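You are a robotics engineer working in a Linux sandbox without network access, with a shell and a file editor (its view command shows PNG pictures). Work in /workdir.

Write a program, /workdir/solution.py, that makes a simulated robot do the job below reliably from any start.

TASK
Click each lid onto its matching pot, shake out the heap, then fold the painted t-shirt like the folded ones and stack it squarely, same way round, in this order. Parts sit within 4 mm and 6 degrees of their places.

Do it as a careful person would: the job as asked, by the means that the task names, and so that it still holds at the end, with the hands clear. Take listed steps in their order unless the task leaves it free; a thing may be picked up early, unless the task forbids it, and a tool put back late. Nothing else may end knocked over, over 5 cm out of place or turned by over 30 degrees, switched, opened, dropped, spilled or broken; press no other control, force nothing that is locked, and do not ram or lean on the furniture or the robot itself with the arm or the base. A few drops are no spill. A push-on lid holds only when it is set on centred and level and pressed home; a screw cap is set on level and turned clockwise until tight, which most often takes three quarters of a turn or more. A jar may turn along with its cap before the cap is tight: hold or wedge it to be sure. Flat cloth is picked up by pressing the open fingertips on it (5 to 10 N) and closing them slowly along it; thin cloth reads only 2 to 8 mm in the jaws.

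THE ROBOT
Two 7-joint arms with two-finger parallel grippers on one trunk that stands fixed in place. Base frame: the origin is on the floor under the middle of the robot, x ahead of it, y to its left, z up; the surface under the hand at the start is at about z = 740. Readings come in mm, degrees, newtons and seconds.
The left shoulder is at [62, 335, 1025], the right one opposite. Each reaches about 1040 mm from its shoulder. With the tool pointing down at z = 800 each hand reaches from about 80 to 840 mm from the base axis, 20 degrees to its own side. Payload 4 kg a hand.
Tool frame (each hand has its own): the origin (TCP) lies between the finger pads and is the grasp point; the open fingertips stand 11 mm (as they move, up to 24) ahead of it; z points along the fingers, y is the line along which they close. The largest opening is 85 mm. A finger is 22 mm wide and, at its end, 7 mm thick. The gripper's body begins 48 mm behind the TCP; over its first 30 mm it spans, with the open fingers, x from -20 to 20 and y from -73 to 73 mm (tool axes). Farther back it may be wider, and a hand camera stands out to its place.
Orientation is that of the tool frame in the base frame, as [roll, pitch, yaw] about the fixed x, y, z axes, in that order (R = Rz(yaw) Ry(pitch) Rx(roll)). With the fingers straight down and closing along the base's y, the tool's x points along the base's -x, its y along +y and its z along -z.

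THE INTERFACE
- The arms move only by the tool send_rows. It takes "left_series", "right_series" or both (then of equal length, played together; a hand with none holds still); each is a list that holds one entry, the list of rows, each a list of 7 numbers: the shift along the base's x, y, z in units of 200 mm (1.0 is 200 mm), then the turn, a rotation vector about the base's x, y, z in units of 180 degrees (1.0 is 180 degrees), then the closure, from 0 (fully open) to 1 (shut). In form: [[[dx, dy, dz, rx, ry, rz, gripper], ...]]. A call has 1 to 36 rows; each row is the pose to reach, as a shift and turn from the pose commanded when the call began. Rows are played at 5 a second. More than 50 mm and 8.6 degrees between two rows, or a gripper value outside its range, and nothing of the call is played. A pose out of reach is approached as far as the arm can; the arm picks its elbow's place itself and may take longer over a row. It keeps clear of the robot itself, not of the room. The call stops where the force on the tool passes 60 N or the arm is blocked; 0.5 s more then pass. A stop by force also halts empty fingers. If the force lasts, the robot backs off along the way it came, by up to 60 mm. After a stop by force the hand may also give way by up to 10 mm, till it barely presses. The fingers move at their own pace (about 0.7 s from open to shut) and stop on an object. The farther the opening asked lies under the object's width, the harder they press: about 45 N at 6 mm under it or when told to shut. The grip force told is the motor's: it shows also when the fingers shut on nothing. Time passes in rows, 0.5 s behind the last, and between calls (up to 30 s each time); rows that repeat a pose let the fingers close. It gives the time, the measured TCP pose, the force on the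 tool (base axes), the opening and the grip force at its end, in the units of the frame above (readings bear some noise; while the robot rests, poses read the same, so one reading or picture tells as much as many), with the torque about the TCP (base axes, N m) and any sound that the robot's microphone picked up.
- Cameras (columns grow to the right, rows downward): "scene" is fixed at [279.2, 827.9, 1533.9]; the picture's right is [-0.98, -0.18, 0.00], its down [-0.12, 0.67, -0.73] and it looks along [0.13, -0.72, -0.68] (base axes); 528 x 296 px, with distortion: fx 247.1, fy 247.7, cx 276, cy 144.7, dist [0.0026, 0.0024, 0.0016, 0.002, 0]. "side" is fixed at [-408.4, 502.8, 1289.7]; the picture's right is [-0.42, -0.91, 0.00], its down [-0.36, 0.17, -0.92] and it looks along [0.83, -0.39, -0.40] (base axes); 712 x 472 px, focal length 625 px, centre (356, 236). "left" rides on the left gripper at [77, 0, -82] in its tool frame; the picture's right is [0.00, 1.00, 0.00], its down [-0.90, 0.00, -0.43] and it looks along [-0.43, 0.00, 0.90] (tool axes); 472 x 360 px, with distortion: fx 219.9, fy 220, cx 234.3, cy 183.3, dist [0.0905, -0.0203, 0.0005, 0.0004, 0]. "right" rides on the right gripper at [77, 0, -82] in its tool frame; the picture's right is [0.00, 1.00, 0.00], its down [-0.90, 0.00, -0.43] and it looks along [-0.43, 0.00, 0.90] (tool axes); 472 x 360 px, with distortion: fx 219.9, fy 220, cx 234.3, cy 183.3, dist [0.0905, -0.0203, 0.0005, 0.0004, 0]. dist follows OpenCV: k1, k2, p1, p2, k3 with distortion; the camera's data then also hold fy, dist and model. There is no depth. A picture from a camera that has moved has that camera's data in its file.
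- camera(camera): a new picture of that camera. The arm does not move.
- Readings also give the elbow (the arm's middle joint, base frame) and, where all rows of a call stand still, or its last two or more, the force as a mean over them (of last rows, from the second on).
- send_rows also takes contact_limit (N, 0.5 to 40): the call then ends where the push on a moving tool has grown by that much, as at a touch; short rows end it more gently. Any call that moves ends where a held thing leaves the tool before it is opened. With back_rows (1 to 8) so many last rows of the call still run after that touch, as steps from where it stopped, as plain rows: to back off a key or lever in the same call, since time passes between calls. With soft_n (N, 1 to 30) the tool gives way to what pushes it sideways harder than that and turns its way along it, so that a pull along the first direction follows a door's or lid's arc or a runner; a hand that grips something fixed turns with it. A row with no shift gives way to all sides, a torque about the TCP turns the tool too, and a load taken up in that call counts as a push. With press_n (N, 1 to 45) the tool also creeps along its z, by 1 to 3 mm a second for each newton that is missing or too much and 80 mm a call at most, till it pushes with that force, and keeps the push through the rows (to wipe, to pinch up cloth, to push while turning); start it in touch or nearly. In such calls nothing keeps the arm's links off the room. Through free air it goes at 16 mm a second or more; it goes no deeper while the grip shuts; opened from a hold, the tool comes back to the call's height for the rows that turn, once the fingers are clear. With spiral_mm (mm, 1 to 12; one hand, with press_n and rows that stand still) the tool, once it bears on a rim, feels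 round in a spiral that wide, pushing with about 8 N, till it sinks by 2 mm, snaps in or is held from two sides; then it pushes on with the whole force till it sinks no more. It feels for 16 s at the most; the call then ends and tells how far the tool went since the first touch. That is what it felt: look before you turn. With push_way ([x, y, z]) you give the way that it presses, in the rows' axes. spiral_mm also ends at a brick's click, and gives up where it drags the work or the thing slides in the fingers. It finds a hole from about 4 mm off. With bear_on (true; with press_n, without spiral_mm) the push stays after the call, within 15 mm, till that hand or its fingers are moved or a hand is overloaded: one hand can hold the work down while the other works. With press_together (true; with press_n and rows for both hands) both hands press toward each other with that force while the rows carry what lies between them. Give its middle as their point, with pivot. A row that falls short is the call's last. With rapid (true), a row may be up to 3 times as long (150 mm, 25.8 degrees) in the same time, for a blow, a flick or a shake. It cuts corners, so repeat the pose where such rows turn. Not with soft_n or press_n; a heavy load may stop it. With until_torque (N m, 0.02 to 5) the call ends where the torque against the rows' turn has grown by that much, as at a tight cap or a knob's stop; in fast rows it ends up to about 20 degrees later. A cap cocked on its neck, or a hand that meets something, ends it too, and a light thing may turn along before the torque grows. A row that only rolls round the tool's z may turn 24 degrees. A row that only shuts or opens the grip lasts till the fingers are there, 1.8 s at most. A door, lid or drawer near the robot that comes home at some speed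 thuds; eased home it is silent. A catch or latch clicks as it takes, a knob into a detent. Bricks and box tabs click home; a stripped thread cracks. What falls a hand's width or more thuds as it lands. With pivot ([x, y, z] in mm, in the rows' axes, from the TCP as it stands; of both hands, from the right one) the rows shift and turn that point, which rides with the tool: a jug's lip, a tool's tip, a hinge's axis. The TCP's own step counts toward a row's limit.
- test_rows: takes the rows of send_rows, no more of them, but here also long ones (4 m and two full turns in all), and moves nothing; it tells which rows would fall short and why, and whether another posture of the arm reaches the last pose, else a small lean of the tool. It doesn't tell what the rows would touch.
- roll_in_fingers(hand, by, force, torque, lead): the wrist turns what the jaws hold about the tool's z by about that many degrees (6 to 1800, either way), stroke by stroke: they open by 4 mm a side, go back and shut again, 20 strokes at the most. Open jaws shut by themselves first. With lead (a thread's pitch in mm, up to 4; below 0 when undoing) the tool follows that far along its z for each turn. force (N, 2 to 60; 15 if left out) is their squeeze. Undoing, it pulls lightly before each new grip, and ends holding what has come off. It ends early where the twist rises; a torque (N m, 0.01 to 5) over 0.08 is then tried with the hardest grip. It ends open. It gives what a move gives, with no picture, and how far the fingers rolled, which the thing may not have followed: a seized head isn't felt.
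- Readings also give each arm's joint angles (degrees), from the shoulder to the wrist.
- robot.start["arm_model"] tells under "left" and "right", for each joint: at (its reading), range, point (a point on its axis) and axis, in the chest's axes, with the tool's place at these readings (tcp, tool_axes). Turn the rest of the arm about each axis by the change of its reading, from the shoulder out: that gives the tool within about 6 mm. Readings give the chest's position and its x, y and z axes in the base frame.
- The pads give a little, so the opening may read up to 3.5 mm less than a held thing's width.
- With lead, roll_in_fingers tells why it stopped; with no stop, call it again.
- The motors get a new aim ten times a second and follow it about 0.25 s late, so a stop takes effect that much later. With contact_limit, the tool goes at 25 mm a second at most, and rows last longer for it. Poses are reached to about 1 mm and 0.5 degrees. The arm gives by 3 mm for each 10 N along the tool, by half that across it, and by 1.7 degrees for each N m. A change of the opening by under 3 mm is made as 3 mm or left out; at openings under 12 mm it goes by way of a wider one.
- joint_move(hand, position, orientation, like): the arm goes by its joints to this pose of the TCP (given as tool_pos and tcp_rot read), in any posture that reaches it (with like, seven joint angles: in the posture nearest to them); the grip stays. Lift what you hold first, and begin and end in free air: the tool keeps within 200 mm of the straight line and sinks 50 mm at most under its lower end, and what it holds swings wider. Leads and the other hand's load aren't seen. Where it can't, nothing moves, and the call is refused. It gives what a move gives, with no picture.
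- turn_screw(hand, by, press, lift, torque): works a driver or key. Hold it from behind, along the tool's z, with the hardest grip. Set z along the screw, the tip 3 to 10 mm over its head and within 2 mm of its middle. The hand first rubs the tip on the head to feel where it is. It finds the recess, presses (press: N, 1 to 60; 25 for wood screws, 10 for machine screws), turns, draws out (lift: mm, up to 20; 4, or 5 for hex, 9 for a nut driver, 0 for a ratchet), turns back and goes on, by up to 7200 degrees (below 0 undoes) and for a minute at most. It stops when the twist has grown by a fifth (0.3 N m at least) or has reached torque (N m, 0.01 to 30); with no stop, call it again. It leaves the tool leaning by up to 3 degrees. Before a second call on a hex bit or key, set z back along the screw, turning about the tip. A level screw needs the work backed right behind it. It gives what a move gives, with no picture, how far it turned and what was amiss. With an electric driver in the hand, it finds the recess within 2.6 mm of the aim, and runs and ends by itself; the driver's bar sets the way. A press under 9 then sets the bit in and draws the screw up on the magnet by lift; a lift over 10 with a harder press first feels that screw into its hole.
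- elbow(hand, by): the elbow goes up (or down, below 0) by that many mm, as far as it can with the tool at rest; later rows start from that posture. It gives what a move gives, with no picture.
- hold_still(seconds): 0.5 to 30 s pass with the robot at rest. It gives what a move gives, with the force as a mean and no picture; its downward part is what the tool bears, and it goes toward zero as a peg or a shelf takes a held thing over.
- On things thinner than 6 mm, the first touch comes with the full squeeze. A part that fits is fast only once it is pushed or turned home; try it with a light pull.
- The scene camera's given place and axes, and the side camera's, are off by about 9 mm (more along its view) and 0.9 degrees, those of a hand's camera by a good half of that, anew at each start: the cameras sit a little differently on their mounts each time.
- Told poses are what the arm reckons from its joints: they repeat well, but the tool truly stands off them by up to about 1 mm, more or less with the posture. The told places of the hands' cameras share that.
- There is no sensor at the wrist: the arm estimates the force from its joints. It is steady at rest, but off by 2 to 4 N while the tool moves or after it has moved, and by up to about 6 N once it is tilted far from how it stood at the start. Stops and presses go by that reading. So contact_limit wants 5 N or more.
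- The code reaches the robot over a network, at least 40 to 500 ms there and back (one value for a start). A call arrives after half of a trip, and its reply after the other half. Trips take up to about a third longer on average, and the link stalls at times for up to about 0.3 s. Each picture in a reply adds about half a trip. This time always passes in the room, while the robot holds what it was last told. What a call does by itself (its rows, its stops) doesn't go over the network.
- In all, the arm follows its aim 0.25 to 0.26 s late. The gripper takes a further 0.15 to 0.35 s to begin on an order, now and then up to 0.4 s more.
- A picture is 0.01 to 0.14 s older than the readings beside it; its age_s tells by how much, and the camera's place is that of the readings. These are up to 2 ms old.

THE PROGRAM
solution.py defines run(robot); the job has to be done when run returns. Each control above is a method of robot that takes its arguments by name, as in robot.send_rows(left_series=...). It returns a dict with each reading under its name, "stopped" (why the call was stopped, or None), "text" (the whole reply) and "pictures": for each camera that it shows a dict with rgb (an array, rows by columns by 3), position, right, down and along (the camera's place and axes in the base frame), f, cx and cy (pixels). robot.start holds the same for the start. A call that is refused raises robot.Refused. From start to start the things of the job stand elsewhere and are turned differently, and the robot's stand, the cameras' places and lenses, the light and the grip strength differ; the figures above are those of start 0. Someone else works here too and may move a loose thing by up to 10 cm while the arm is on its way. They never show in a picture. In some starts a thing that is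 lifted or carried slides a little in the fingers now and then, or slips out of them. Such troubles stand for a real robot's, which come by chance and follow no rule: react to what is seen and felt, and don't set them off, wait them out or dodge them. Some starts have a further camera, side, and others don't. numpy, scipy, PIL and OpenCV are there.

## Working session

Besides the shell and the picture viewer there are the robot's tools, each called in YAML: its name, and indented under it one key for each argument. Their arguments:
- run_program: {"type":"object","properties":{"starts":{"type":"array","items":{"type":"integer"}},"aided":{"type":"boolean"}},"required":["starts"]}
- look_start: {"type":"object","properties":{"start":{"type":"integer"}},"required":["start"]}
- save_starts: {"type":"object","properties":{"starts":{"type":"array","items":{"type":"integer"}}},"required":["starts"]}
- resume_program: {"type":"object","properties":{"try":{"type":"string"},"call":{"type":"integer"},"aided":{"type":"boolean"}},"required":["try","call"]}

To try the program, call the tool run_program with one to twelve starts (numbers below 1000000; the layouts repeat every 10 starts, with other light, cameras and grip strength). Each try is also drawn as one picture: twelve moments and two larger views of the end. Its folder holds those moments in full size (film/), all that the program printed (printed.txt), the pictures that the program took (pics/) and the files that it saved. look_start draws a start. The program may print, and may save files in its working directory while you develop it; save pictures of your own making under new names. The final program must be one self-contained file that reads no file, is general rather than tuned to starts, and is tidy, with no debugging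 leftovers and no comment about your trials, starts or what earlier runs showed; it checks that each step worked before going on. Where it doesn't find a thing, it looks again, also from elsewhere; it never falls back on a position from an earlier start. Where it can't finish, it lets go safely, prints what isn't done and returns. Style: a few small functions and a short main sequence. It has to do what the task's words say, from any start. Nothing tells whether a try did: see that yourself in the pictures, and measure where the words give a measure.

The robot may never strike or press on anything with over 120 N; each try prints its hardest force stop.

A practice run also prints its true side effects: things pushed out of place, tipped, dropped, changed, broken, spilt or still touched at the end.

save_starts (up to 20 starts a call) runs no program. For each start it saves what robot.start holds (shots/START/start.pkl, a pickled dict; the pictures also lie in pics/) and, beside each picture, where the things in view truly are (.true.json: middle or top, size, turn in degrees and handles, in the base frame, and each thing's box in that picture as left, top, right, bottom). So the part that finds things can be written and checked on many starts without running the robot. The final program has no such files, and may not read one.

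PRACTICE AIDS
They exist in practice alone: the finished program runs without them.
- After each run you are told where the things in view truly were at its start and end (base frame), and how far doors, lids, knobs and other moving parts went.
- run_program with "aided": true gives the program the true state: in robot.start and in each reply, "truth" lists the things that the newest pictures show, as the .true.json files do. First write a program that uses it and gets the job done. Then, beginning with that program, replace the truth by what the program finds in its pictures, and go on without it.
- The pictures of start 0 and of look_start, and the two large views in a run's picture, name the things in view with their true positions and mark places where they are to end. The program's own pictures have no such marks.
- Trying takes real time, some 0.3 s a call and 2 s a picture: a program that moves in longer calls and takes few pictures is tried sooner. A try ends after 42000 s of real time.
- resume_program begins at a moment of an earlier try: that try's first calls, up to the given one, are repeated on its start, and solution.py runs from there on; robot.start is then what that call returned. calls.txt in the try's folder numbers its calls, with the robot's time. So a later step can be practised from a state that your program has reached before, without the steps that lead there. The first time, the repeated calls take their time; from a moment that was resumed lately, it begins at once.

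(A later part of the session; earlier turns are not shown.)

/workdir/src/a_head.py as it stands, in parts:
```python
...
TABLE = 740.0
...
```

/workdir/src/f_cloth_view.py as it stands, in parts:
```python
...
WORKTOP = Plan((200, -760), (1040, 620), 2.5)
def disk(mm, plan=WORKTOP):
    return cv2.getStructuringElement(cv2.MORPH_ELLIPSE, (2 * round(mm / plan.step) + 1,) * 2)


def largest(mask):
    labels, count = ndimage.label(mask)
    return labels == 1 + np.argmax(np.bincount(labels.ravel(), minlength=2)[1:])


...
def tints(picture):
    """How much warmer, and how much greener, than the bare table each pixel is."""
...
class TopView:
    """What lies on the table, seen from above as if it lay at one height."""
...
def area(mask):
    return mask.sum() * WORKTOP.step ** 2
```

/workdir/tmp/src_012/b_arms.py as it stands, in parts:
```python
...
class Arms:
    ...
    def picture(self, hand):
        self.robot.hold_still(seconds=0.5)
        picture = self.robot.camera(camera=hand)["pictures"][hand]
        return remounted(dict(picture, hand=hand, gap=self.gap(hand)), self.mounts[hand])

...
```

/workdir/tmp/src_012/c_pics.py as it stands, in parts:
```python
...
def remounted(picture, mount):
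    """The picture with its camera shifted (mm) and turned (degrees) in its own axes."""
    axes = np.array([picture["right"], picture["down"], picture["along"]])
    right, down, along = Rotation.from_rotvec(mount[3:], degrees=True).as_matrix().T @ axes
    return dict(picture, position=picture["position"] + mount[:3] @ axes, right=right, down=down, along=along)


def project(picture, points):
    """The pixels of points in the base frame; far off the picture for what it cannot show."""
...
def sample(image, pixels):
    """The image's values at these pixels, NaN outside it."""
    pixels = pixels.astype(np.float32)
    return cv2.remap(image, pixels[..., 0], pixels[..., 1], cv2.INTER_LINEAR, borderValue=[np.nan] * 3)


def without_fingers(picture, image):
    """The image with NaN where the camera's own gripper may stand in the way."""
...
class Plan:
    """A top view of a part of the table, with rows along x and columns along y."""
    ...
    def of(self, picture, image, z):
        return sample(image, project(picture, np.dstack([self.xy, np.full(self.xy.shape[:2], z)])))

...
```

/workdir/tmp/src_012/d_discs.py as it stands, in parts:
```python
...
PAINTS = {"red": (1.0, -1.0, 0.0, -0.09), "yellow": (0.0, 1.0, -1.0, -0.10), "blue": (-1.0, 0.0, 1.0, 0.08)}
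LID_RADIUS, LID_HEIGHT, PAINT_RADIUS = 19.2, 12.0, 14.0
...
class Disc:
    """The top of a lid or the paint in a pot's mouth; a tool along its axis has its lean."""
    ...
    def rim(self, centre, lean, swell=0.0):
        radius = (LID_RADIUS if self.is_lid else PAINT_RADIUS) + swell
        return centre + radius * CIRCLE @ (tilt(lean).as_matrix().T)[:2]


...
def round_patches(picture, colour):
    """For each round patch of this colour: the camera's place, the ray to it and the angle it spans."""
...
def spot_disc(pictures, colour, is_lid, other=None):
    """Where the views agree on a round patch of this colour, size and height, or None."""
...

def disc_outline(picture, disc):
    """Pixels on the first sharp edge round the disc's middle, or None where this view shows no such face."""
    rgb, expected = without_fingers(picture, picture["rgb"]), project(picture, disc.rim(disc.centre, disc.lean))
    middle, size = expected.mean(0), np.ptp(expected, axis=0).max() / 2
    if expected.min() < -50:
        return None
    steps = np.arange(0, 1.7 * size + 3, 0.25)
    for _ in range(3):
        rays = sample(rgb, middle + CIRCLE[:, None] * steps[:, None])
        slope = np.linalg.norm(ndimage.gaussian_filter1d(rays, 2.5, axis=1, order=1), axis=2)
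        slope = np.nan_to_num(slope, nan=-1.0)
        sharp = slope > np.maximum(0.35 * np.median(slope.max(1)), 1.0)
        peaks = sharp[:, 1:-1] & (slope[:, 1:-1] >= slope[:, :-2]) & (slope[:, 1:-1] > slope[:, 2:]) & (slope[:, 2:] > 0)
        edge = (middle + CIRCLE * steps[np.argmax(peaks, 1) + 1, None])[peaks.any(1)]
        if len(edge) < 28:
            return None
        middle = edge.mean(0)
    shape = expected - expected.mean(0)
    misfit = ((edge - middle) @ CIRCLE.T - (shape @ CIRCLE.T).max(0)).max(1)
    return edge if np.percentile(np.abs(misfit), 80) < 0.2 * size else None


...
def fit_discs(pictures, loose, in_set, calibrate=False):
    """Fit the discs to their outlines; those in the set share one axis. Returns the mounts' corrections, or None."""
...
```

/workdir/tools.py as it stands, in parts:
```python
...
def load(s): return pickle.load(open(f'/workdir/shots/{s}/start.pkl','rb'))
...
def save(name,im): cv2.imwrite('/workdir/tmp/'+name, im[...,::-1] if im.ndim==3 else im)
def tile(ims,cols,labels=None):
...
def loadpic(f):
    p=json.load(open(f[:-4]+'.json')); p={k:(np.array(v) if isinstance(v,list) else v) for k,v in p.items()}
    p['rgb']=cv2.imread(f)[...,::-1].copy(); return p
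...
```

```bash
cd /workdir && grep -c "^grasp" runs/*/log.txt | grep -v ":0" | tr '\n' ' ' | sed 's/runs\///g; s/\/log.txt//g'; echo; grep "^trouble" runs/*/log.txt | cut -c1-200; echo; grep -h "located" runs/01[012]*/log.txt | awk '{print $2,$3,$4,$5}' | sort | uniq -c | sort -rn | head -20; grep "located .* False \[" runs/01[012]*/log.txt | grep -v " 0 True" | cut -c1-140
```

```text
008_start9:1 010_start10:4 010_start11:3 010_start12:3 010_start13:3 010_start14:3 010_start15:2 010_start16:3 010_start17:3 010_start18:1 010_start19:3 012_start30:3 012_start31:3 012_start32:3 012_start33:3 012_start34:3 012_start35:3 012_start36:3 012_start37:3 012_start38:2 012_start39:4 
runs/010_start10/log.txt:trouble the lid is not in the fingers
runs/012_start38/log.txt:trouble the lid is not in the fingers
runs/012_start39/log.txt:trouble the lid is not in the fingers
runs/014_start44/log.txt:trouble a hand did not get where it was sent: stopped in row 3 (left hand): the held thing left the tool; the commanded pose is now the measured one 395.59647976663075 {'left'

     58 red True 0 True
     53 yellow True 0 True
     51 blue True 0 True
     21 red False 0 True
     18 yellow False 0 True
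     17 blue False 0 True
      1 red True 1 False
      1 red True 0 False
runs/010_start10/log.txt:located red True 1 False [353.  430.7 757.8] [-17.1 -84.2   0.4] [-0.  0.] [-0.  0.]
runs/012_start39/log.txt:located red True 0 False [481.8 425.6 757.9] [33.9 -4.8 -0.1] [-6.3 -1. ] [-0.  0.]
```

```bash
cd /workdir && python - <<'E'
from tools import *
exec(open('src/a_head.py').read()+open('src/c_pics.py').read()+open('src/d_discs.py').read())
fs=sorted([f for f in glob.glob('runs/012_start38/pics/*left.png')],key=lambda f:int(os.path.basename(f).split('_')[0]))
print([os.path.basename(f)[:3] for f in fs])
P=[loadpic(f) for f in fs]
k=[i for i,f in enumerate(fs)]
ims=[P[i]['rgb'] for i in range(26,35)]
save('a.png',tile(ims,3,[os.path.basename(fs[i])[:3] for i in range(26,35)]))
E
```

```text
['000', '007', '011', '015', '018', '023', '040', '044', '048', '053', '057', '060', '066', '073', '081', '084', '088', '105', '108', '112', '116', '123', '127', '130', '133', '138', '144', '147', '150', '155', '158', '162', '166', '171', '174', '179', '182', '186', '190', '195', '198', '203', '206', '209', '214', '218', '221', '229', '251', '267', '284', '302', '319', '337', '355', '372']
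```

View /workdir/tmp/a.png

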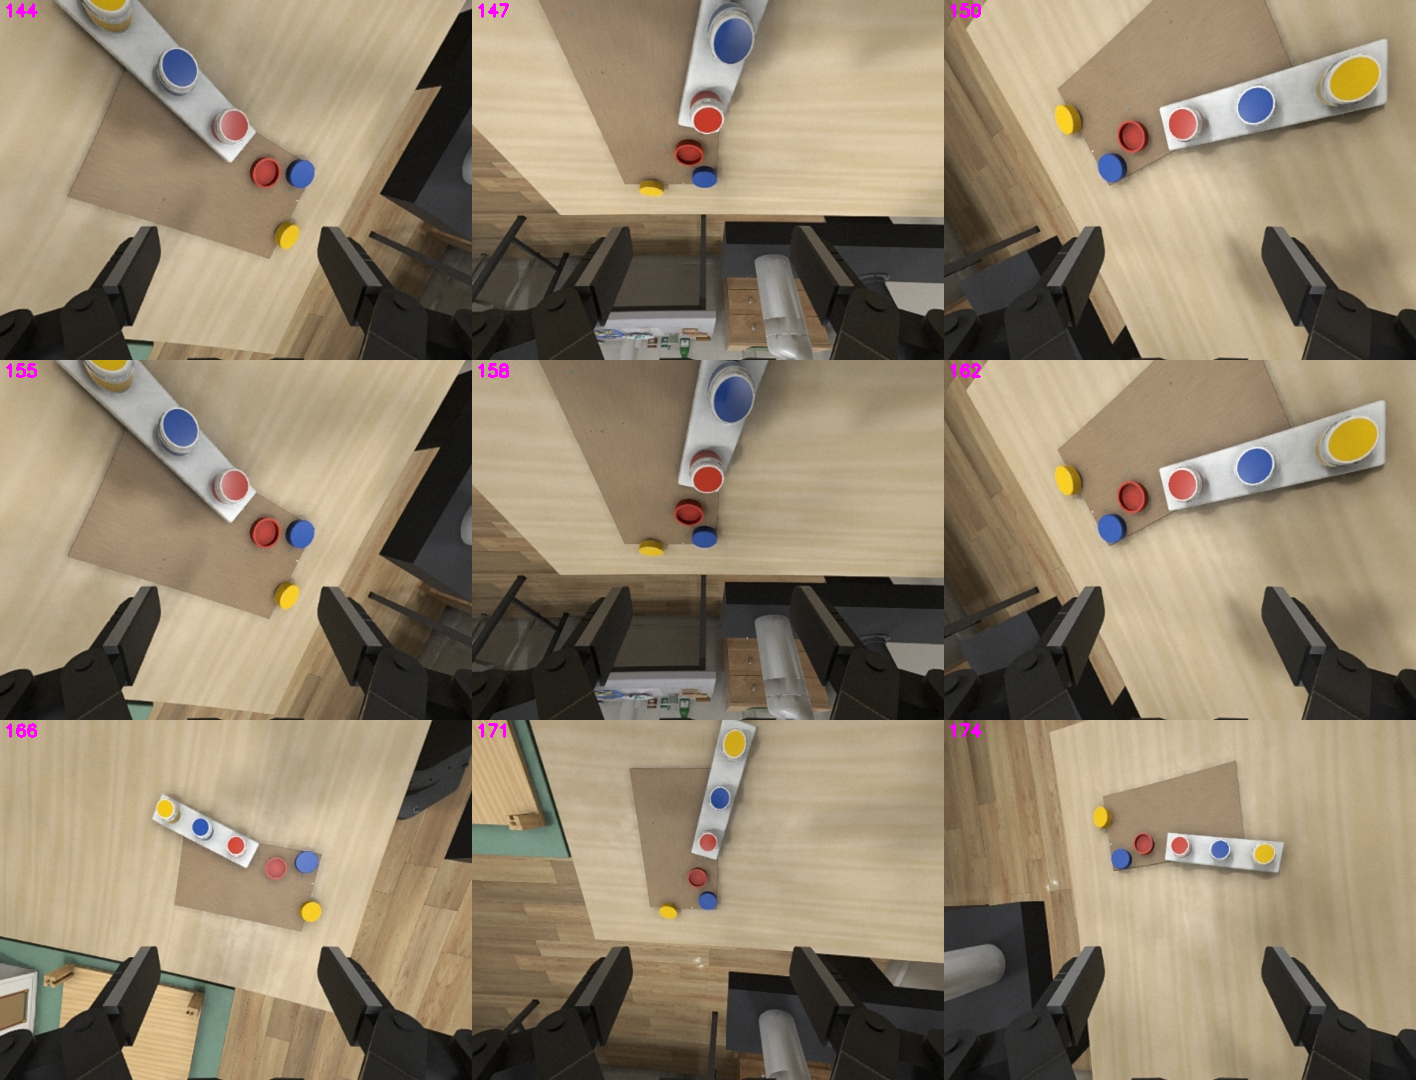

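```bash
cd /workdir && cat > t6.py <<'E'
from tools import *
import re
exec(open('src/a_head.py').read()+open('src/c_pics.py').read()+open('src/d_discs.py').read())
def hollow(pictures,disc):
    rings=np.array([disc.rim(disc.centre,disc.lean,r-LID_RADIUS) for r in (0,5,8,11,13,15)])
    out=[]
    for p in pictures:
        l=sample(without_fingers(p,p['rgb']),project(p,rings)).sum(2)
        out.append(np.percentile(l,5)/np.percentile(l,60))
    return np.round(out,2)
for d in sorted(glob.glob('runs/012_start*')):
    mounts=pickle.load(open(d+'/cal.pkl','rb'))[0]
    fs=sorted([f for f in glob.glob(d+'/pics/*left.png')],key=lambda f:int(os.path.basename(f).split('_')[0]))
    P=[remounted(dict(loadpic(f),gap=85,hand='left'),mounts['left']) for f in fs]
    for i in range(6,len(P)-2):
        tr=P[i:i+3]
        tg=[p['position']+220*(0.966*p['along']+0.258*p['down']) for p in tr]
        if np.ptp(tg,axis=0).max()>8 or np.linalg.norm(tr[0]['position']-tr[2]['position'])<50: continue
        c=np.mean(tg,0)
        for col in PAINTS:
            s=spot_disc(tr,col,True)
            if s is None or np.linalg.norm(s.centre[:2]-c[:2])>70: continue
            c0=s.centre.copy(); h0=hollow(tr,s); ok=fit_discs(tr,[s],[]) is not None
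            print(d[-2:],os.path.basename(fs[i])[:3],col,ok,(c0-s.centre).round(1),c0.round(),h0,hollow(tr,s) if ok else '')
E
python t6.py 2>&1 | head -90
```

```text
(no output)
```

```bash
cd /workdir && sed -i "s/0.966\*p\['along'\]+0.258\*p\['down'\]/0.965*p['along']-0.261*p['down']*-1/; s/np.ptp(tg,axis=0).max()>8/np.ptp(tg,axis=0).max()>25/" t6.py && python - <<'E'
import numpy as np
v=np.array([-0.18,0,0.983]); print(v@[-0.43,0,0.9], v@[-0.9,0,-0.43])
E
sed -i "s/0.965\*p\['along'\]-0.261\*p\['down'\]\*-1/0.962*p['along']-0.261*p['down']/" t6.py; python t6.py 2>&1 | head -90
```

```text
0.9621 -0.26069
30 055 red True [ 2.4 -0.2  3.7] [372. 515. 761.] [0.91 0.83 0.93] [0.92 0.84 0.94]
30 130 yellow True [3.2 0.8 5.3] [309. 475. 761.] [0.96 0.83 0.96] [0.97 0.83 0.96]
30 197 blue True [ 0.2 -1.7  4. ] [572. 529. 761.] [0.95 0.97 0.95] [0.93 0.96 0.95]
31 043 blue True [-11.1   3.8 -30. ] [392. 352. 752.] [0.68 0.97 0.79] [0.72 0.97 0.93]
31 057 red True [ 1.  -0.1  2.7] [430. 470. 761.] [0.9  0.95 0.93] [0.91 0.93 0.93]
31 084 blue True [-10.4   3.6 -30. ] [393. 352. 752.] [0.67 0.95 0.87] [0.74 0.96 0.94]
31 089 blue True [-10.5   3.6 -30. ] [393. 352. 752.] [0.95 0.87 0.68] [0.96 0.94 0.74]
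31 093 blue True [-11.1   3.3 -30. ] [393. 352. 752.] [0.86 0.68 0.97] [0.95 0.75  nan]
31 105 blue True [-11.3   3.3 -30. ] [393. 352. 752.] [0.68 0.97 0.87] [0.75  nan 0.94]
31 131 yellow True [ 1.  -1.3  1.7] [371. 520. 758.] [0.8  0.87 0.97] [0.8  0.86 0.98]
31 190 blue True [-23.4   0.1 -29.6] [384. 347. 758.] [0.53 0.9  0.53] [0.92 0.87 0.94]
31 202 blue True [2.1 0.3 3.2] [535. 448. 761.] [0.95 0.96 0.92] [0.95 0.96 0.93]
32 058 red True [ 3.  -0.2  4. ] [379. 486. 761.] [0.94 0.95 0.95] [0.95 0.96 0.94]
32 117 blue True [-11.9  -0.5 -30. ] [390. 381. 752.] [0.62 0.93 0.68] [0.93 0.93 0.7 ]
32 130 yellow True [-0.5 -1.6 -1.1] [297. 556. 755.] [0.9  0.81 0.98] [0.9  0.84 0.98]
32 156 yellow True [-14.6   4.8 -30. ] [321. 390. 761.] [0.9  0.84 0.97] [0.99 0.99 0.96]
32 156 blue True [-11.6  -0.2 -30. ] [391. 381. 752.] [0.62 0.98 0.71] [0.91 0.97 0.72]
32 161 yellow True [-14.7   4.4 -30. ] [321. 390. 761.] [0.84 0.97 0.93] [0.99 0.95 0.98]
32 161 blue True [-11.6  -0.2 -30. ] [391. 381. 752.] [0.98 0.71 0.62] [0.97 0.72 0.93]
32 164 yellow True [-14.9   4.2 -30. ] [321. 390. 761.] [0.97 0.93 0.94] [0.95 0.98 0.99]
32 164 blue True [-11.4  -0.1 -30. ] [391. 382. 752.] [0.7  0.61 0.97] [0.72 0.92 0.96]
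32 174 yellow True [-16.9   3.6 -30. ] [319. 390. 761.] [0.9  0.98 0.96] [0.98 0.99 0.95]
32 174 blue True [-11.4  -0.1 -30. ] [391. 382. 752.] [0.61 0.97 0.68] [0.92 0.96 0.71]
32 188 blue False [0. 0. 0.] [391. 390. 752.] [0.65 0.8  0.91] 
32 200 blue True [ 1.2 -0.4  4.4] [527. 504. 761.] [0.97 0.96 0.94] [0.96 0.96 0.94]
33 058 red True [2.  0.1 2.8] [441. 431. 761.] [0.94 0.95 0.93] [0.94 0.95 0.93]
33 122 blue True [-11.9   4.3 -30. ] [370. 343. 752.] [0.72 0.96 0.84] [0.74 0.97 0.93]
33 158 blue True [-11.9   4.5 -30. ] [370. 344. 752.] [0.71 0.97 0.88] [0.75 0.97 0.93]
33 163 yellow True [-10.6  -7.2 -30. ] [308. 310. 761.] [0.64 0.86 0.98] [0.96 0.97 0.98]
33 163 blue True [-12.    4.6 -30. ] [370. 344. 752.] [0.97 0.88 0.69] [0.97 0.93 0.75]
33 166 yellow True [-10.2  -7.2 -28.1] [308. 310. 761.] [0.86 0.98 0.7 ] [0.97 0.98 0.98]
33 166 blue True [-11.6   4.4 -30. ] [371. 343. 752.] [0.88 0.71 0.96] [0.93 0.75 0.97]
33 178 yellow True [-10.2  -7.2 -28.1] [308. 310. 761.] [0.98 0.7  0.87] [0.98 0.98 0.97]
33 178 blue True [-11.6   4.4 -30. ] [371. 343. 752.] [0.71 0.96 0.85] [0.75 0.97 0.95]
33 189 blue False [0. 0. 0.] [356. 338. 752.] [0.52 0.88 0.51] 
33 201 blue True [ 1.1 -0.2  3.8] [510. 488. 761.] [0.95 0.94 0.94] [0.95 0.96 0.93]
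34 057 red True [ 2.6 -0.2  3.7] [416. 469. 761.] [0.92 0.91 0.94] [0.91 0.91 0.94]
34 118 blue True [-13.2  -3.8 -30. ] [417. 336. 752.] [0.69 0.89 0.53] [0.87 0.84 0.65]
34 131 yellow True [ 2.4 -0.   3.4] [312. 443. 761.] [0.94 0.85 0.95] [0.95 0.85 0.95]
34 157 blue True [-12.2  -3.8 -30. ] [418. 336. 752.] [0.73 0.86 0.53] [0.87 0.83 0.66]
34 165 blue True [-11.5  -4.1 -30. ] [419. 335. 752.] [0.51 0.73 0.86] [0.66 0.86 0.82]
34 177 blue True [-12.   -3.9 -30. ] [419. 335. 752.] [0.73 0.86 0.53] [0.87 0.83 0.65]
34 190 blue False [0. 0. 0.] [418. 347. 752.] [0.73 0.85 0.92] 
34 202 blue True [ 0.8 -0.3  3.4] [557. 447. 761.] [0.95 0.99 0.95] [0.96 0.98 0.94]
35 056 red True [ 2.7 -0.2  3.8] [423. 425. 761.] [0.93 0.96 0.93] [0.94 0.96 0.93]
35 056 blue True [2.  1.  3.1] [405. 357. 761.] [0.97 0.98 0.96] [0.98 0.97 0.96]
35 126 yellow True [2.5 0.  3.3] [332. 413. 761.] [0.94 0.92 0.95] [0.94 0.92 0.95]
35 194 blue True [ 1.1 -0.   3.1] [404. 356. 761.] [0.96 0.96 0.93] [0.96 0.97 0.93]
36 056 red True [ 3.3 -0.   4.3] [318. 443. 761.] [0.93 0.81 0.94] [0.94 0.82 0.94]
36 110 yellow True [ 3.7 -1.8  5.2] [378. 502. 761.] [0.8  0.78 0.97] [0.8  0.81 0.96]
36 171 blue True [-23.1   1.2 -28.8] [397. 367. 761.] [0.58 0.97 0.53] [0.86 0.97 0.94]
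36 184 blue True [ 2.2 -0.1  3.3] [565. 496. 761.] [0.96 0.97 0.95] [0.96 0.97 0.94]
37 055 red True [ 2.4 -2.2  3.5] [397. 451. 761.] [0.69 0.9  0.97] [0.71 0.94 0.98]
37 055 yellow True [-1.1 -0.2 -0.6] [324. 451. 758.] [0.97 0.98 0.98] [0.97 0.98 0.98]
37 126 yellow True [ 0.4 -0.6  2.3] [325. 451. 761.] [0.92 0.94 0.97] [0.92 0.92 0.96]
37 183 blue False [0. 0. 0.] [344. 305. 755.] [0.53 0.97 0.55] 
37 195 blue True [ 2.1 -0.   2.8] [488. 404. 761.] [0.93 0.97 0.93] [0.96 0.97 0.92]
38 053 red True [ 2.6 -2.2  3.7] [498. 650. 761.] [0.96 0.88 0.97] [0.96 0.92 0.97]
39 042 blue True [-11.9  -0.8 -30. ] [395. 352. 752.] [0.75 0.81 0.73] [0.74 0.81 0.84]
39 057 red True [ 2.4 -0.3  3.1] [450. 430. 761.] [0.91 0.98 0.94] [0.91 0.98 0.92]
39 081 red True [0.7 0.2 3.1] [483. 426. 761.] [0.97 0.92 0.91] [0.97 0.92 0.92]
39 107 blue True [-12.2  -0.9 -30. ] [395. 351. 752.] [0.78 0.85 0.77] [0.75 0.85 0.85]
39 111 blue True [-12.   -0.9 -30. ] [395. 351. 752.] [0.85 0.77 0.75] [0.84 0.84 0.75]
39 114 blue True [-11.7  -0.4 -30. ] [395. 352. 752.] [0.78 0.75 0.85] [0.84 0.75 0.85]
39 126 blue True [  1.5   7.5 -30. ] [409. 360. 752.] [0.61  nan 0.87] [0.76 0.87 0.85]
39 151 yellow True [ 3.  -0.9  5.1] [280. 452. 761.] [0.84 0.81 0.96] [0.85 0.83 0.96]
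39 218 blue True [ 2.1 -0.   2.6] [535. 405. 761.] [0.95 0.96 0.92] [0.96 0.96 0.92]
```

```bash
cd /workdir && cat > t7.py <<'E'
from tools import *
exec(open('src/a_head.py').read()+open('src/c_pics.py').read()+open('src/d_discs.py').read())
exec(open('t6.py').read().split("for d in sorted")[0].split("read())\n")[1])
d='runs/012_start38'
mounts=pickle.load(open(d+'/cal.pkl','rb'))[0]
L=lambda ns:[remounted(dict(loadpic(f'{d}/pics/{n}_left.png'),gap=85,hand='left'),mounts['left']) for n in ns]
pot=Disc('red',False,(550.4,512.9,789.7),(0.2,4.2))
for ns in (('144','147','150'),('155','158','162'),('155','158','162','166','171','174'),('179','182','186'),('203','206','209')):
    tr=L(ns)
    for o in (None,pot):
        s=spot_disc(tr,'red',True,o); print(ns,o is not None,s and (s.centre.round(1),hollow(tr,s),[disc_outline(p,s) is not None for p in tr]))
    pa=[x for p in tr for x in round_patches(p,'red') if np.linalg.norm(np.cross(s.centre-x[0],x[1]))<14]
    A=np.array([np.eye(3)-np.outer(r,r) for e,r,_ in pa]); print(len(pa),np.linalg.solve(A.sum(0),sum(a@e for a,(e,_,_) in zip(A,pa))).round(1))
E
python t7.py
```

```text
('144', '147', '150') False (array([476.2, 537.3, 761. ]), array([0.4 , 0.29, 0.34], dtype=float32), [True, True, True])
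('144', '147', '150') True (array([476.2, 537.3, 761. ]), array([0.4 , 0.29, 0.34], dtype=float32), [True, True, True])
3 [473.5 537.4 752.3]
('155', '158', '162') False (array([476.1, 536.9, 761. ]), array([0.39, 0.28, 0.36], dtype=float32), [True, True, True])
('155', '158', '162') True (array([476.1, 536.9, 761. ]), array([0.39, 0.28, 0.36], dtype=float32), [True, True, True])
3 [474.2 537.2 753.2]
('155', '158', '162', '166', '171', '174') False (array([475.1, 536.9, 761. ]), array([0.33, 0.27, 0.36, 0.89, 0.62, 0.49], dtype=float32), [True, True, True, False, True, True])
('155', '158', '162', '166', '171', '174') True (array([475.1, 536.9, 761. ]), array([0.33, 0.27, 0.36, 0.89, 0.62, 0.49], dtype=float32), [True, True, True, False, True, True])
6 [473.4 536.3 752.5]
('179', '182', '186') False (array([475.2, 537.3, 761. ]), array([0.35, 0.29, 0.33], dtype=float32), [True, True, True])
('179', '182', '186') True (array([475.2, 537.3, 761. ]), array([0.35, 0.29, 0.33], dtype=float32), [True, True, True])
3 [473.5 537.5 752. ]
('203', '206', '209') False (array([476.5, 537.3, 761. ]), array([0.44, 0.29, 0.37], dtype=float32), [True, True, True])
('203', '206', '209') True (array([476.5, 537.3, 761. ]), array([0.44, 0.29, 0.37], dtype=float32), [True, True, True])
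3 [474.  537.4 752.6]
```

```bash
cd /workdir && cat >> t7.py <<'E'
    print('fit',fit_discs(tr,[s],[]) is not None,s.centre.round(1),s.lean.round(1),hollow(tr,s))
E
python t7.py | grep fit; diff <(sed -n '/^def locate/,/^def still/p' runs/012_start38/solution.py) <(sed -n '/^def locate/,/^def still/p' src/e_lids.py); diff <(sed -n '/^def spot_disc/,/^def outline_error/p' runs/012_start38/solution.py) <(sed -n '/^def spot_disc/,/^def outline_error/p' src/d_discs.py); cat runs/012_start38/printed.txt
```

```text
fit True [475.  537.  753.6] [ 8.5 -1.2] [0.83 0.77 0.73]
fit True [475.4 536.8 754.3] [8.7 0. ] [0.83 0.76 0.74]
fit True [475.2 536.6 753.9] [ 8.8 -0.6] [0.82 0.77 0.76 0.9  0.83 0.81]
fit True [474.4 537.2 752.5] [ 7.9 -0.8] [0.82 0.78 0.75]
fit True [475.1 537.1 753.5] [ 7.3 -0.6] [0.84 0.77 0.73]
the red lid is not to be found
the shirt does not come to lie flat
```

```bash
cd /workdir && python - <<'E'
s=open('src/d_discs.py').read()
old=s[s.index('def spot_disc'):s.index('def disc_outline')]
new='''def meeting_point(patches, guess):
    """The point nearest to the rays that pass the guess closely."""
    rays = [(eye, np.eye(3) - np.outer(ray, ray)) for eye, ray, _ in patches if np.linalg.norm(np.cross(guess - eye, ray)) < 10]
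    rays.append((guess, 0.02 * np.eye(3)))
    return np.linalg.solve(sum(across for _, across in rays), sum(across @ eye for eye, across in rays))


def spot_disc(pictures, colour, is_lid, other=None):
    """Where the views agree on a round patch of this colour, size and height, or None."""
    radius, heights = (LID_RADIUS, np.arange(6, 16, 3)) if is_lid else (PAINT_RADIUS, np.arange(38, 62, 3))
    patches = [patch for picture in pictures for patch in round_patches(picture, colour) if patch[1][2] < -0.3]
    if other:
        patches = [patch for patch in patches if np.linalg.norm(np.cross(other.centre - patch[0], patch[1])) > 20]
    if not patches:
        return None
    places = np.array([eye + ray * (TABLE + h - eye[2]) / ray[2] for eye, ray, _ in patches for h in heights])
    score = 0
    for eye, ray, span in patches:
        miss = np.linalg.norm(np.cross(places - eye, ray), axis=1)
        size = span * np.linalg.norm(places - eye, axis=1) / (2 * radius)
        score += np.exp(-(miss / 14) ** 2 - ((size - 1) / 0.18) ** 2)
    if score.max() > 0.5 * min(2, len(pictures)):
        return Disc(colour, is_lid, meeting_point(patches, places[np.argmax(score)]) + [0, 0, is_lid * LID_HEIGHT / 2])


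def looks_hollow(pictures, lid):
    """Whether the lid shows the shaded wall of its inside."""
    rings = np.array([lid.rim(lid.centre, lid.lean, -inset) for inset in (4, 6, 8, 11, 14)])
    faces = [sample(np.float32(picture["rgb"]), project(picture, rings)).sum(2) for picture in pictures]
    note("hollow?", lid.colour, np.round([np.percentile(face, 5) / np.percentile(face, 60) for face in faces], 2))
    return np.median([np.percentile(face, 5) / np.percentile(face, 60) for face in faces]) < 0.68


'''
open('src/d_discs.py','w').write(s.replace(old,new))
E
cat > t6.py <<'E'
from tools import *
exec(open('src/a_head.py').read()+open('src/c_pics.py').read()+open('src/d_discs.py').read())
R=[]
def note(*a): R.append(a[2])
for d in sorted(glob.glob('runs/012_start*')):
    mounts=pickle.load(open(d+'/cal.pkl','rb'))[0]
    fs=sorted([f for f in glob.glob(d+'/pics/*left.png')],key=lambda f:int(os.path.basename(f).split('_')[0]))
    P=[remounted(dict(loadpic(f),gap=85,hand='left'),mounts['left']) for f in fs]
    for i in range(6,len(P)-2):
        tr=P[i:i+3]
        tg=[p['position']+220*(0.962*p['along']-0.261*p['down']) for p in tr]
        if np.ptp(tg,axis=0).max()>25 or np.linalg.norm(tr[0]['position']-tr[2]['position'])<50: continue
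        c=np.mean(tg,0)
        for col in PAINTS:
            s=spot_disc(tr,col,True)
            if s is None or np.linalg.norm(s.centre[:2]-c[:2])>90 or s.centre[2]>775: continue
            c0=s.centre.copy(); h=looks_hollow(tr,s); ok=fit_discs(tr,[s],[]) is not None
            print(d[-2:],os.path.basename(fs[i])[:3],col[0],int(ok),(c0-s.centre).round(1),c0.round(),R[-1],h and 'HOLLOW' or '')
E
python t6.py | tr -s ' '
```

```text
30 042 b 1 [-17.6 3.3 -30. ] [491. 391. 752.] [0.94 0.7 0.82] 
30 055 r 1 [ 0.1 -0.1 0.6] [370. 515. 758.] [0.9 0.84 0.94] 
30 055 y 1 [ 1.1 -0.2 -0. ] [307. 475. 756.] [0.97 0.77 0.98] 
30 083 b 1 [-17.1 2.7 -30. ] [492. 391. 752.] [0.94 0.74 0.83] 
30 104 b 1 [-17. 2.8 -30. ] [493. 391. 752.] [0.93 0.74 0.85] 
30 117 b 0 [0. 0. 0.] [506. 370. 755.] [0.91 0.64 0.63] HOLLOW
30 130 y 1 [ 1.6 -0.2 0.3] [307. 474. 756.] [0.96 0.8 0.96] 
30 155 b 0 [0. 0. 0.] [506. 369. 752.] [0.91 0.65 0.68] HOLLOW
30 159 b 0 [0. 0. 0.] [506. 369. 752.] [0.63 0.69 0.91] 
30 163 b 0 [0. 0. 0.] [506. 369. 752.] [0.69 0.91 0.63] 
30 173 b 0 [0. 0. 0.] [506. 369. 752.] [0.91 0.63 0.71] 
30 197 b 1 [-0.7 -1.2 1.3] [571. 530. 758.] [0.94 0.96 0.94] 
31 043 b 1 [-11.1 3.8 -30. ] [392. 352. 752.] [0.68 0.96 0.69] 
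31 057 r 1 [ 0.3 -0. 0.7] [429. 470. 759.] [0.89 0.93 0.91] 
31 057 y 1 [-0.7 -0.9 -0.6] [370. 519. 756.] [0.98 0.97 0.98] 
31 084 b 1 [-10.4 3.6 -30. ] [393. 352. 752.] [0.71 0.96 0.73] 
31 089 b 1 [-10.5 3.6 -30. ] [393. 352. 752.] [0.96 0.73 0.73] 
31 093 b 1 [-11.1 3.3 -30. ] [393. 352. 752.] [0.73 0.72 0.96] 
31 105 b 1 [-11.3 3.3 -30. ] [393. 352. 752.] [0.72 0.96 0.71] 
31 131 y 1 [-0.3 -1.3 -0.4] [370. 520. 756.] [0.79 0.84 0.97] 
31 190 b 1 [-23.4 0.1 -29.6] [384. 347. 758.] [0.52 0.87 0.51] HOLLOW
31 202 b 1 [0.6 0.1 1.9] [533. 448. 760.] [0.95 0.95 0.91] 
32 058 r 1 [ 0.5 -0.2 1.2] [376. 486. 758.] [0.94 0.95 0.93] 
32 117 b 1 [-11.9 -0.5 -30. ] [390. 381. 752.] [0.59 0.92 0.66] HOLLOW
32 130 y 1 [-0.6 -1.7 -1.4] [297. 556. 755.] [0.88 0.8 0.97] 
32 156 y 1 [-11.9 2.1 -19. ] [325. 388. 774.] [0.95 0.99 0.96] 
32 156 b 1 [-11.6 -0.2 -30. ] [391. 381. 752.] [0.59 0.97 0.69] 
32 161 y 1 [-11.5 1.8 -18.1] [325. 388. 774.] [0.99 0.96 0.94] 
32 161 b 1 [-11.6 -0.2 -30. ] [391. 381. 752.] [0.97 0.69 0.59] 
32 164 y 1 [-12.4 2.4 -20.4] [324. 389. 771.] [0.96 0.93 0.99] 
32 164 b 1 [-11.4 -0.1 -30. ] [391. 382. 752.] [0.67 0.59 0.96] HOLLOW
32 174 y 1 [-15.6 2.5 -24.7] [321. 389. 767.] [0.87 0.99 0.93] 
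32 174 b 1 [-11.4 -0.1 -30. ] [391. 382. 752.] [0.59 0.96 0.65] HOLLOW
32 188 b 0 [0. 0. 0.] [391. 390. 752.] [0.6 0.75 0.89] 
32 200 b 1 [ 0.6 -0.2 1.6] [527. 505. 758.] [0.97 0.95 0.93] 
33 043 r 1 [ 0.5 -0.2 1. ] [439. 431. 759.] [0.96 0.96 0.96] 
33 058 r 1 [-0. -0. 0.6] [439. 431. 759.] [0.93 0.96 0.92] 
33 122 b 1 [-11.9 4.3 -30. ] [370. 343. 752.] [0.76 0.96 0.68] 
33 158 b 1 [-11.9 4.5 -30. ] [370. 344. 752.] [0.73 0.97 0.72] 
33 163 y 1 [-10.6 -7.2 -30. ] [308. 310. 761.] [0.6 0.83 0.98] 
33 163 b 1 [-12. 4.6 -30. ] [370. 344. 752.] [0.97 0.72 0.72] 
33 166 y 1 [-10.2 -7.2 -28.1] [308. 310. 761.] [0.83 0.98 0.65] 
33 166 b 1 [-11.6 4.4 -30. ] [371. 343. 752.] [0.75 0.72 0.96] 
33 178 y 1 [-10.2 -7.2 -28.1] [308. 310. 761.] [0.98 0.65 0.85] 
33 178 b 1 [-11.6 4.4 -30. ] [371. 343. 752.] [0.72 0.96 0.74] 
33 189 b 0 [0. 0. 0.] [356. 338. 752.] [0.53 0.84 0.52] HOLLOW
33 201 b 1 [ 0.5 -0. 2. ] [510. 488. 759.] [0.94 0.95 0.93] 
34 057 r 1 [ 0.3 -0.2 1. ] [414. 469. 758.] [0.9 0.89 0.92] 
34 118 b 1 [-13.2 -3.8 -30. ] [417. 336. 752.] [0.64 0.86 0.54] HOLLOW
34 131 y 1 [ 0. -0.1 0.2] [310. 443. 758.] [0.94 0.84 0.94] 
34 157 b 1 [-12.2 -3.8 -30. ] [418. 336. 752.] [0.67 0.83 0.53] HOLLOW
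34 162 b 1 [ 2.5 3.5 -30. ] [433. 343. 752.] [ nan 0.65 0.65] 
34 165 b 1 [-11.5 -4.1 -30. ] [419. 335. 752.] [0.51 0.69 0.83] 
34 177 b 1 [-12. -3.9 -30. ] [419. 335. 752.] [0.69 0.83 0.5 ] 
34 190 b 0 [0. 0. 0.] [418. 347. 752.] [0.66 0.7 0.9 ] 
34 202 b 1 [-0.3 -0.2 2.2] [556. 447. 760.] [0.94 0.99 0.93] 
35 056 r 1 [ 0.3 -0.1 0.8] [421. 425. 758.] [0.93 0.95 0.92] 
35 056 b 1 [0.4 0.1 1.3] [404. 356. 759.] [0.97 0.98 0.95] 
35 126 y 1 [ 0.6 -0.2 0.6] [330. 413. 758.] [0.94 0.92 0.94] 
35 194 b 1 [0.4 0. 1.6] [403. 356. 759.] [0.95 0.96 0.92] 
36 043 b 1 [ 2. 7.9 -30. ] [421. 374. 758.] [0.74 nan 0.76] 
36 056 r 1 [0.8 0. 1.2] [316. 443. 758.] [0.92 0.8 0.93] 
36 056 y 1 [-0.4 -0.6 -5.2] [374. 504. 751.] [0.98 0.93 nan] 
36 084 b 1 [ 1.8 9.4 -30. ] [421. 375. 755.] [0.71 nan 0.76] 
36 110 y 1 [ 0.4 -1.4 0.1] [375. 503. 756.] [0.79 0.78 0.97] 
36 159 b 0 [0. 0. 0.] [393. 371. 752.] [0.61 0.63 0.97] HOLLOW
36 171 b 1 [-23.1 1.2 -28.8] [397. 367. 761.] [0.56 0.96 0.51] HOLLOW
36 184 b 1 [ 0.6 -0.1 1.4] [564. 496. 759.] [0.96 0.97 0.93] 
37 042 b 0 [0. 0. 0.] [373. 313. 758.] [0.64 nan 0.78] 
37 055 r 1 [-0. -1.9 0.2] [394. 452. 758.] [0.68 0.9 0.96] 
37 055 y 1 [-0.2 -0.2 0.7] [325. 451. 759.] [0.96 0.98 0.98] 
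37 083 b 1 [ 3. 8.9 -30. ] [373. 313. 755.] [0.66 nan 0.79] 
37 088 b 0 [0. 0. 0.] [373. 313. 755.] [ nan 0.79 0.67] 
37 091 b 0 [0. 0. 0.] [373. 313. 755.] [0.79 0.67 nan] 
37 102 b 0 [0. 0. 0.] [373. 314. 755.] [0.67 nan 0.82] 
37 126 y 1 [ 0.4 -1. 2.4] [325. 451. 761.] [0.91 0.92 0.96] 
37 183 b 0 [0. 0. 0.] [344. 305. 755.] [0.53 0.96 0.54] HOLLOW
37 195 b 1 [ 0.7 -0.1 1.7] [487. 404. 760.] [0.94 0.97 0.91] 
38 053 r 1 [ 0.1 -1.9 0.1] [495. 650. 757.] [0.95 0.88 0.97] 
38 127 r 1 [-1.1 0.6 5.2] [474. 537. 759.] [0.38 0.27 0.34] HOLLOW
38 144 r 1 [-1. 0.3 5.4] [474. 537. 759.] [0.33 0.3 0.35] HOLLOW
38 147 r 1 [-0.8 0.2 5.7] [474. 537. 759.] [0.3 0.35 0.34] HOLLOW
38 150 r 1 [-1. 0.2 5.4] [474. 537. 760.] [0.35 0.33 0.28] HOLLOW
38 155 r 1 [-0.8 0.2 5.6] [474. 537. 760.] [0.33 0.28 0.37] HOLLOW
38 179 r 1 [-0.3 0.3 6.3] [474. 537. 759.] [0.37 0.27 0.34] HOLLOW
38 203 r 1 [-0.6 0.2 5.8] [474. 537. 759.] [0.34 0.3 0.33] HOLLOW
39 042 b 1 [-11.9 -0.8 -30. ] [395. 352. 752.] [0.76 0.78 0.63] 
39 057 r 1 [ 0.2 -0.2 0.5] [448. 430. 758.] [0.89 0.97 0.92] 
39 057 b 1 [-1.1 0.8 10.6] [532. 407. 769.] [0.93 nan 0.92] 
39 081 r 1 [0.3 0. 1.3] [482. 426. 759.] [0.97 0.89 0.92] 
39 081 b 1 [-0.9 0.9 10.3] [531. 406. 768.] [0.93 nan 0.91] 
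39 107 b 1 [-12.2 -0.9 -30. ] [395. 351. 752.] [0.8 0.83 0.64] 
39 111 b 1 [-12. -0.9 -30. ] [395. 351. 752.] [0.83 0.64 0.78] 
39 114 b 1 [-11.7 -0.4 -30. ] [395. 352. 752.] [0.65 0.78 0.82] 
39 126 b 1 [ 1.5 7.5 -30. ] [409. 360. 752.] [0.6 nan 0.84] 
39 139 b 1 [0.6 0. 1.5] [533. 405. 760.] [0.95 0.96 0.97] 
39 151 y 1 [ 1.8 -0.4 0.6] [279. 453. 756.] [0.85 0.75 0.95] 
39 176 b 1 [0.4 0.3 0.9] [533. 405. 760.] [0.95 0.96 0.96] 
39 181 b 1 [0.5 0.2 1.1] [533. 405. 760.] [0.96 0.96 0.96] 
39 184 b 1 [0.6 0.1 1.3] [533. 405. 760.] [0.96 0.96 0.96] 
39 194 b 1 [0.6 0.2 1.4] [533. 405. 760.] [0.96 0.96 0.96] 
39 218 b 1 [ 0.2 -0. 0.9] [533. 405. 759.] [0.94 0.95 0.92] 
```

```bash
cd /workdir && cat > t8.py <<'E'
from v import *
TR={0:(467,-260,21),1:(449,-346,18),2:(418,-217,-9),3:(464,-335,-6),4:(421,-374,-10),5:(470,-356,-5),7:(382,-369,28),8:(495,-204,6),9:(390,-312,-7)}
for s in range(40,52):
    V=[v for v in pickle.load(open(f'runs/014_start{s}/views.pkl','rb')) if v['name'] in('pile','final')]
    for v in V:
        pictures=v['pics']; place=v['marks'][0]
        around = np.linalg.norm(WORKTOP.xy - place, axis=2) < 175
        views=[TopView([p], TABLE + 40) for p in pictures]
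        eyes = np.array([p["position"] for p in pictures]); out=[]
        try:
          for prints in ([largest(w.printed&around) for w in views],[w.printed&around&largest(w.things&around) for w in views],[largest(cv2.morphologyEx(np.uint8(w.printed&around),cv2.MORPH_CLOSE,disk(12))) for w in views]):
            spots = np.array([WORKTOP.xy[m].mean(0) for m in prints])
            slopes = (eyes[:, :2] - spots) / (eyes[:, 2:] - TABLE - 40)
            out.append((round(TABLE + 40 + (spots[1] - spots[0])[1] / (slopes[0] - slopes[1])[1]),[int(area(m)) for m in prints]))
        except Exception as e: pass
        print(s,v['name'],out)
E
python t8.py 2>&1 | grep -v Warn
```

```text
40 pile [(757, [1193, 812]), (770, [1187, 912]), (772, [1225, 975])]
40 final [(808, [2500, 2631]), (808, [2493, 2612]), (808, [2575, 2718])]
41 pile [(778, [1250, 1062]), (778, [1237, 1056]), (777, [1268, 1081])]
41 final [(809, [2418, 2256]), (809, [2393, 2237]), (810, [2493, 2337])]
42 pile [(779, [1112, 1137]), (780, [1106, 1125]), (779, [1131, 1156])]
43 pile [(778, [1187, 1175]), (777, [1181, 1162]), (778, [1193, 1181])]
45 pile [(777, [1156, 1150]), (777, [1156, 1131]), (777, [1162, 1162])]
45 final [(805, [2806, 2493]), (805, [2806, 2481]), (805, [2937, 2662])]
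46 pile [(778, [1168, 1150]), (779, [1150, 1143]), (778, [1181, 1168])]
46 final [(808, [2406, 2400]), (808, [2400, 2381]), (807, [2450, 2462])]
47 pile [(770, [1262, 993]), (770, [1256, 987]), (771, [1281, 1006])]
48 pile [(778, [1137, 937]), (778, [1131, 931]), (778, [1137, 937])]
48 final [(810, [2756, 2693]), (810, [2756, 2687]), (810, [2856, 2768])]
49 pile [(780, [1143, 1156]), (781, [1131, 1150]), (780, [1156, 1175])]
50 pile [(773, [1237, 993]), (773, [1231, 981]), (773, [1262, 1025])]
51 pile [(772, [1250, 1050]), (771, [1237, 1037]), (771, [1281, 1062])]
```

```bash
cd /workdir && cat > t9.py <<'E'
from v import *
ims=[];lab=[]
for s in range(40,52):
    V=[v for v in pickle.load(open(f'runs/014_start{s}/views.pkl','rb')) if v['name'] in('pile',)]
    for v in V:
        place=v['marks'][0]; P=Plan(place-150,place+150,2.0)
        row=[]
        for p in v['pics']:
            w,g=tints(p); W=P.of(p,w,780); G=P.of(p,g,780); rgb=P.of(p,np.float32(p['rgb']),780); L=np.log(rgb.sum(2)+12)
            shirt=np.nanmedian(L[65:85,65:85]); dark=L-shirt<-0.55
            sky=dark&(W<-0.25)
            print(s,'shirt',np.nanmedian(rgb[65:85,65:85],(0,1)),'sky',np.nanmedian(rgb[sky],0),np.nanmedian(W[sky]).round(2),np.nanmedian(G[sky]).round(2),np.nanmedian((L-shirt)[sky]).round(2),sky.sum()*4)
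            row.append(np.uint8(np.nan_to_num(rgb))[::-1,::-1])
        ims.append(np.hstack(row)); lab.append(s)
save('a.png',tile(ims,4,lab))
E
python t9.py 2>&1 | grep -v Warn
```

```text
40 shirt [221.     203.8789 183.    ] sky [78.15234 73.875   80.0625 ] -0.44 -0.11 -0.93 3180
40 shirt [199.31934 183.59863 163.49512] sky [73.206055 69.041016 74.09863 ] -0.44 -0.11 -0.89 3136
41 shirt [190.83008 184.53223 175.05518] sky [68.47656 68.34033 79.08789] -0.43 -0.1 -0.9 3280
41 shirt [165.02734 159.17578 150.41553] sky [61.574707 61.462402 70.67529 ] -0.43 -0.1 -0.86 3248
42 shirt [221.03809 203.08984 180.42285] sky [82.19824 76.03906 80.70068] -0.43 -0.11 -0.9 3256
42 shirt [207.16211 187.9043  165.5    ] sky [76.86719  71.21484  75.200195] -0.44 -0.11 -0.89 3232
43 shirt [205.90137 198.72852 188.93018] sky [75.1875 74.7168 87.1875] -0.43 -0.1 -0.89 3212
43 shirt [182.04883 175.34326 166.10156] sky [69.71875 69.37207 80.16406] -0.44 -0.11 -0.84 3176
45 shirt [224.34961 211.26172 189.18164] sky [80.68994  78.11621  84.703125] -0.42 -0.1 -0.91 3280
45 shirt [179.02734 168.17334 149.50586] sky [64.85156 62.625   67.76367] -0.43 -0.11 -0.9 3220
46 shirt [215.94531 202.00977 183.87305] sky [80.15137 76.36914 83.71875] -0.41 -0.1 -0.89 3044
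46 shirt [190.6875  176.97998 159.93164] sky [72.      68.66992 74.76367] -0.42 -0.1 -0.87 2980
47 shirt [200.35449 208.2251  195.24414] sky [67.796875 73.52637  83.55957 ] -0.43 -0.1 -0.96 3400
47 shirt [188.70898 195.32812 182.125  ] sky [67.57715 73.24072 82.15869] -0.44 -0.1 -0.9 3336
48 shirt [214.06738 199.17578 180.00977] sky [78.05859  74.634766 80.583984] -0.44 -0.11 -0.91 3044
48 shirt [207.25098 192.14209 172.88965] sky [77.8418  74.27344 80.     ] -0.44 -0.11 -0.87 2972
49 shirt [212.21777 202.5957  189.30957] sky [75.99414 74.59375 84.64258] -0.42 -0.1 -0.91 3084
49 shirt [204.50098 194.53271 181.0708 ] sky [74.54297  73.19141  82.234375] -0.43 -0.1 -0.9 3108
50 shirt [205.46436 190.44043 168.8086 ] sky [72.3418  68.71875 73.56494] -0.45 -0.11 -0.94 3288
50 shirt [191.25684 177.03613 155.94531] sky [69.12109 65.52344 69.5625 ] -0.44 -0.11 -0.91 3212
51 shirt [184.46387 174.6836  158.70703] sky [64.       62.398438 69.24219 ] -0.42 -0.1 -0.94 3128
51 shirt [175.29297 165.55078 149.49121] sky [64.10254  62.368164 68.58008 ] -0.43 -0.1 -0.89 3060
```

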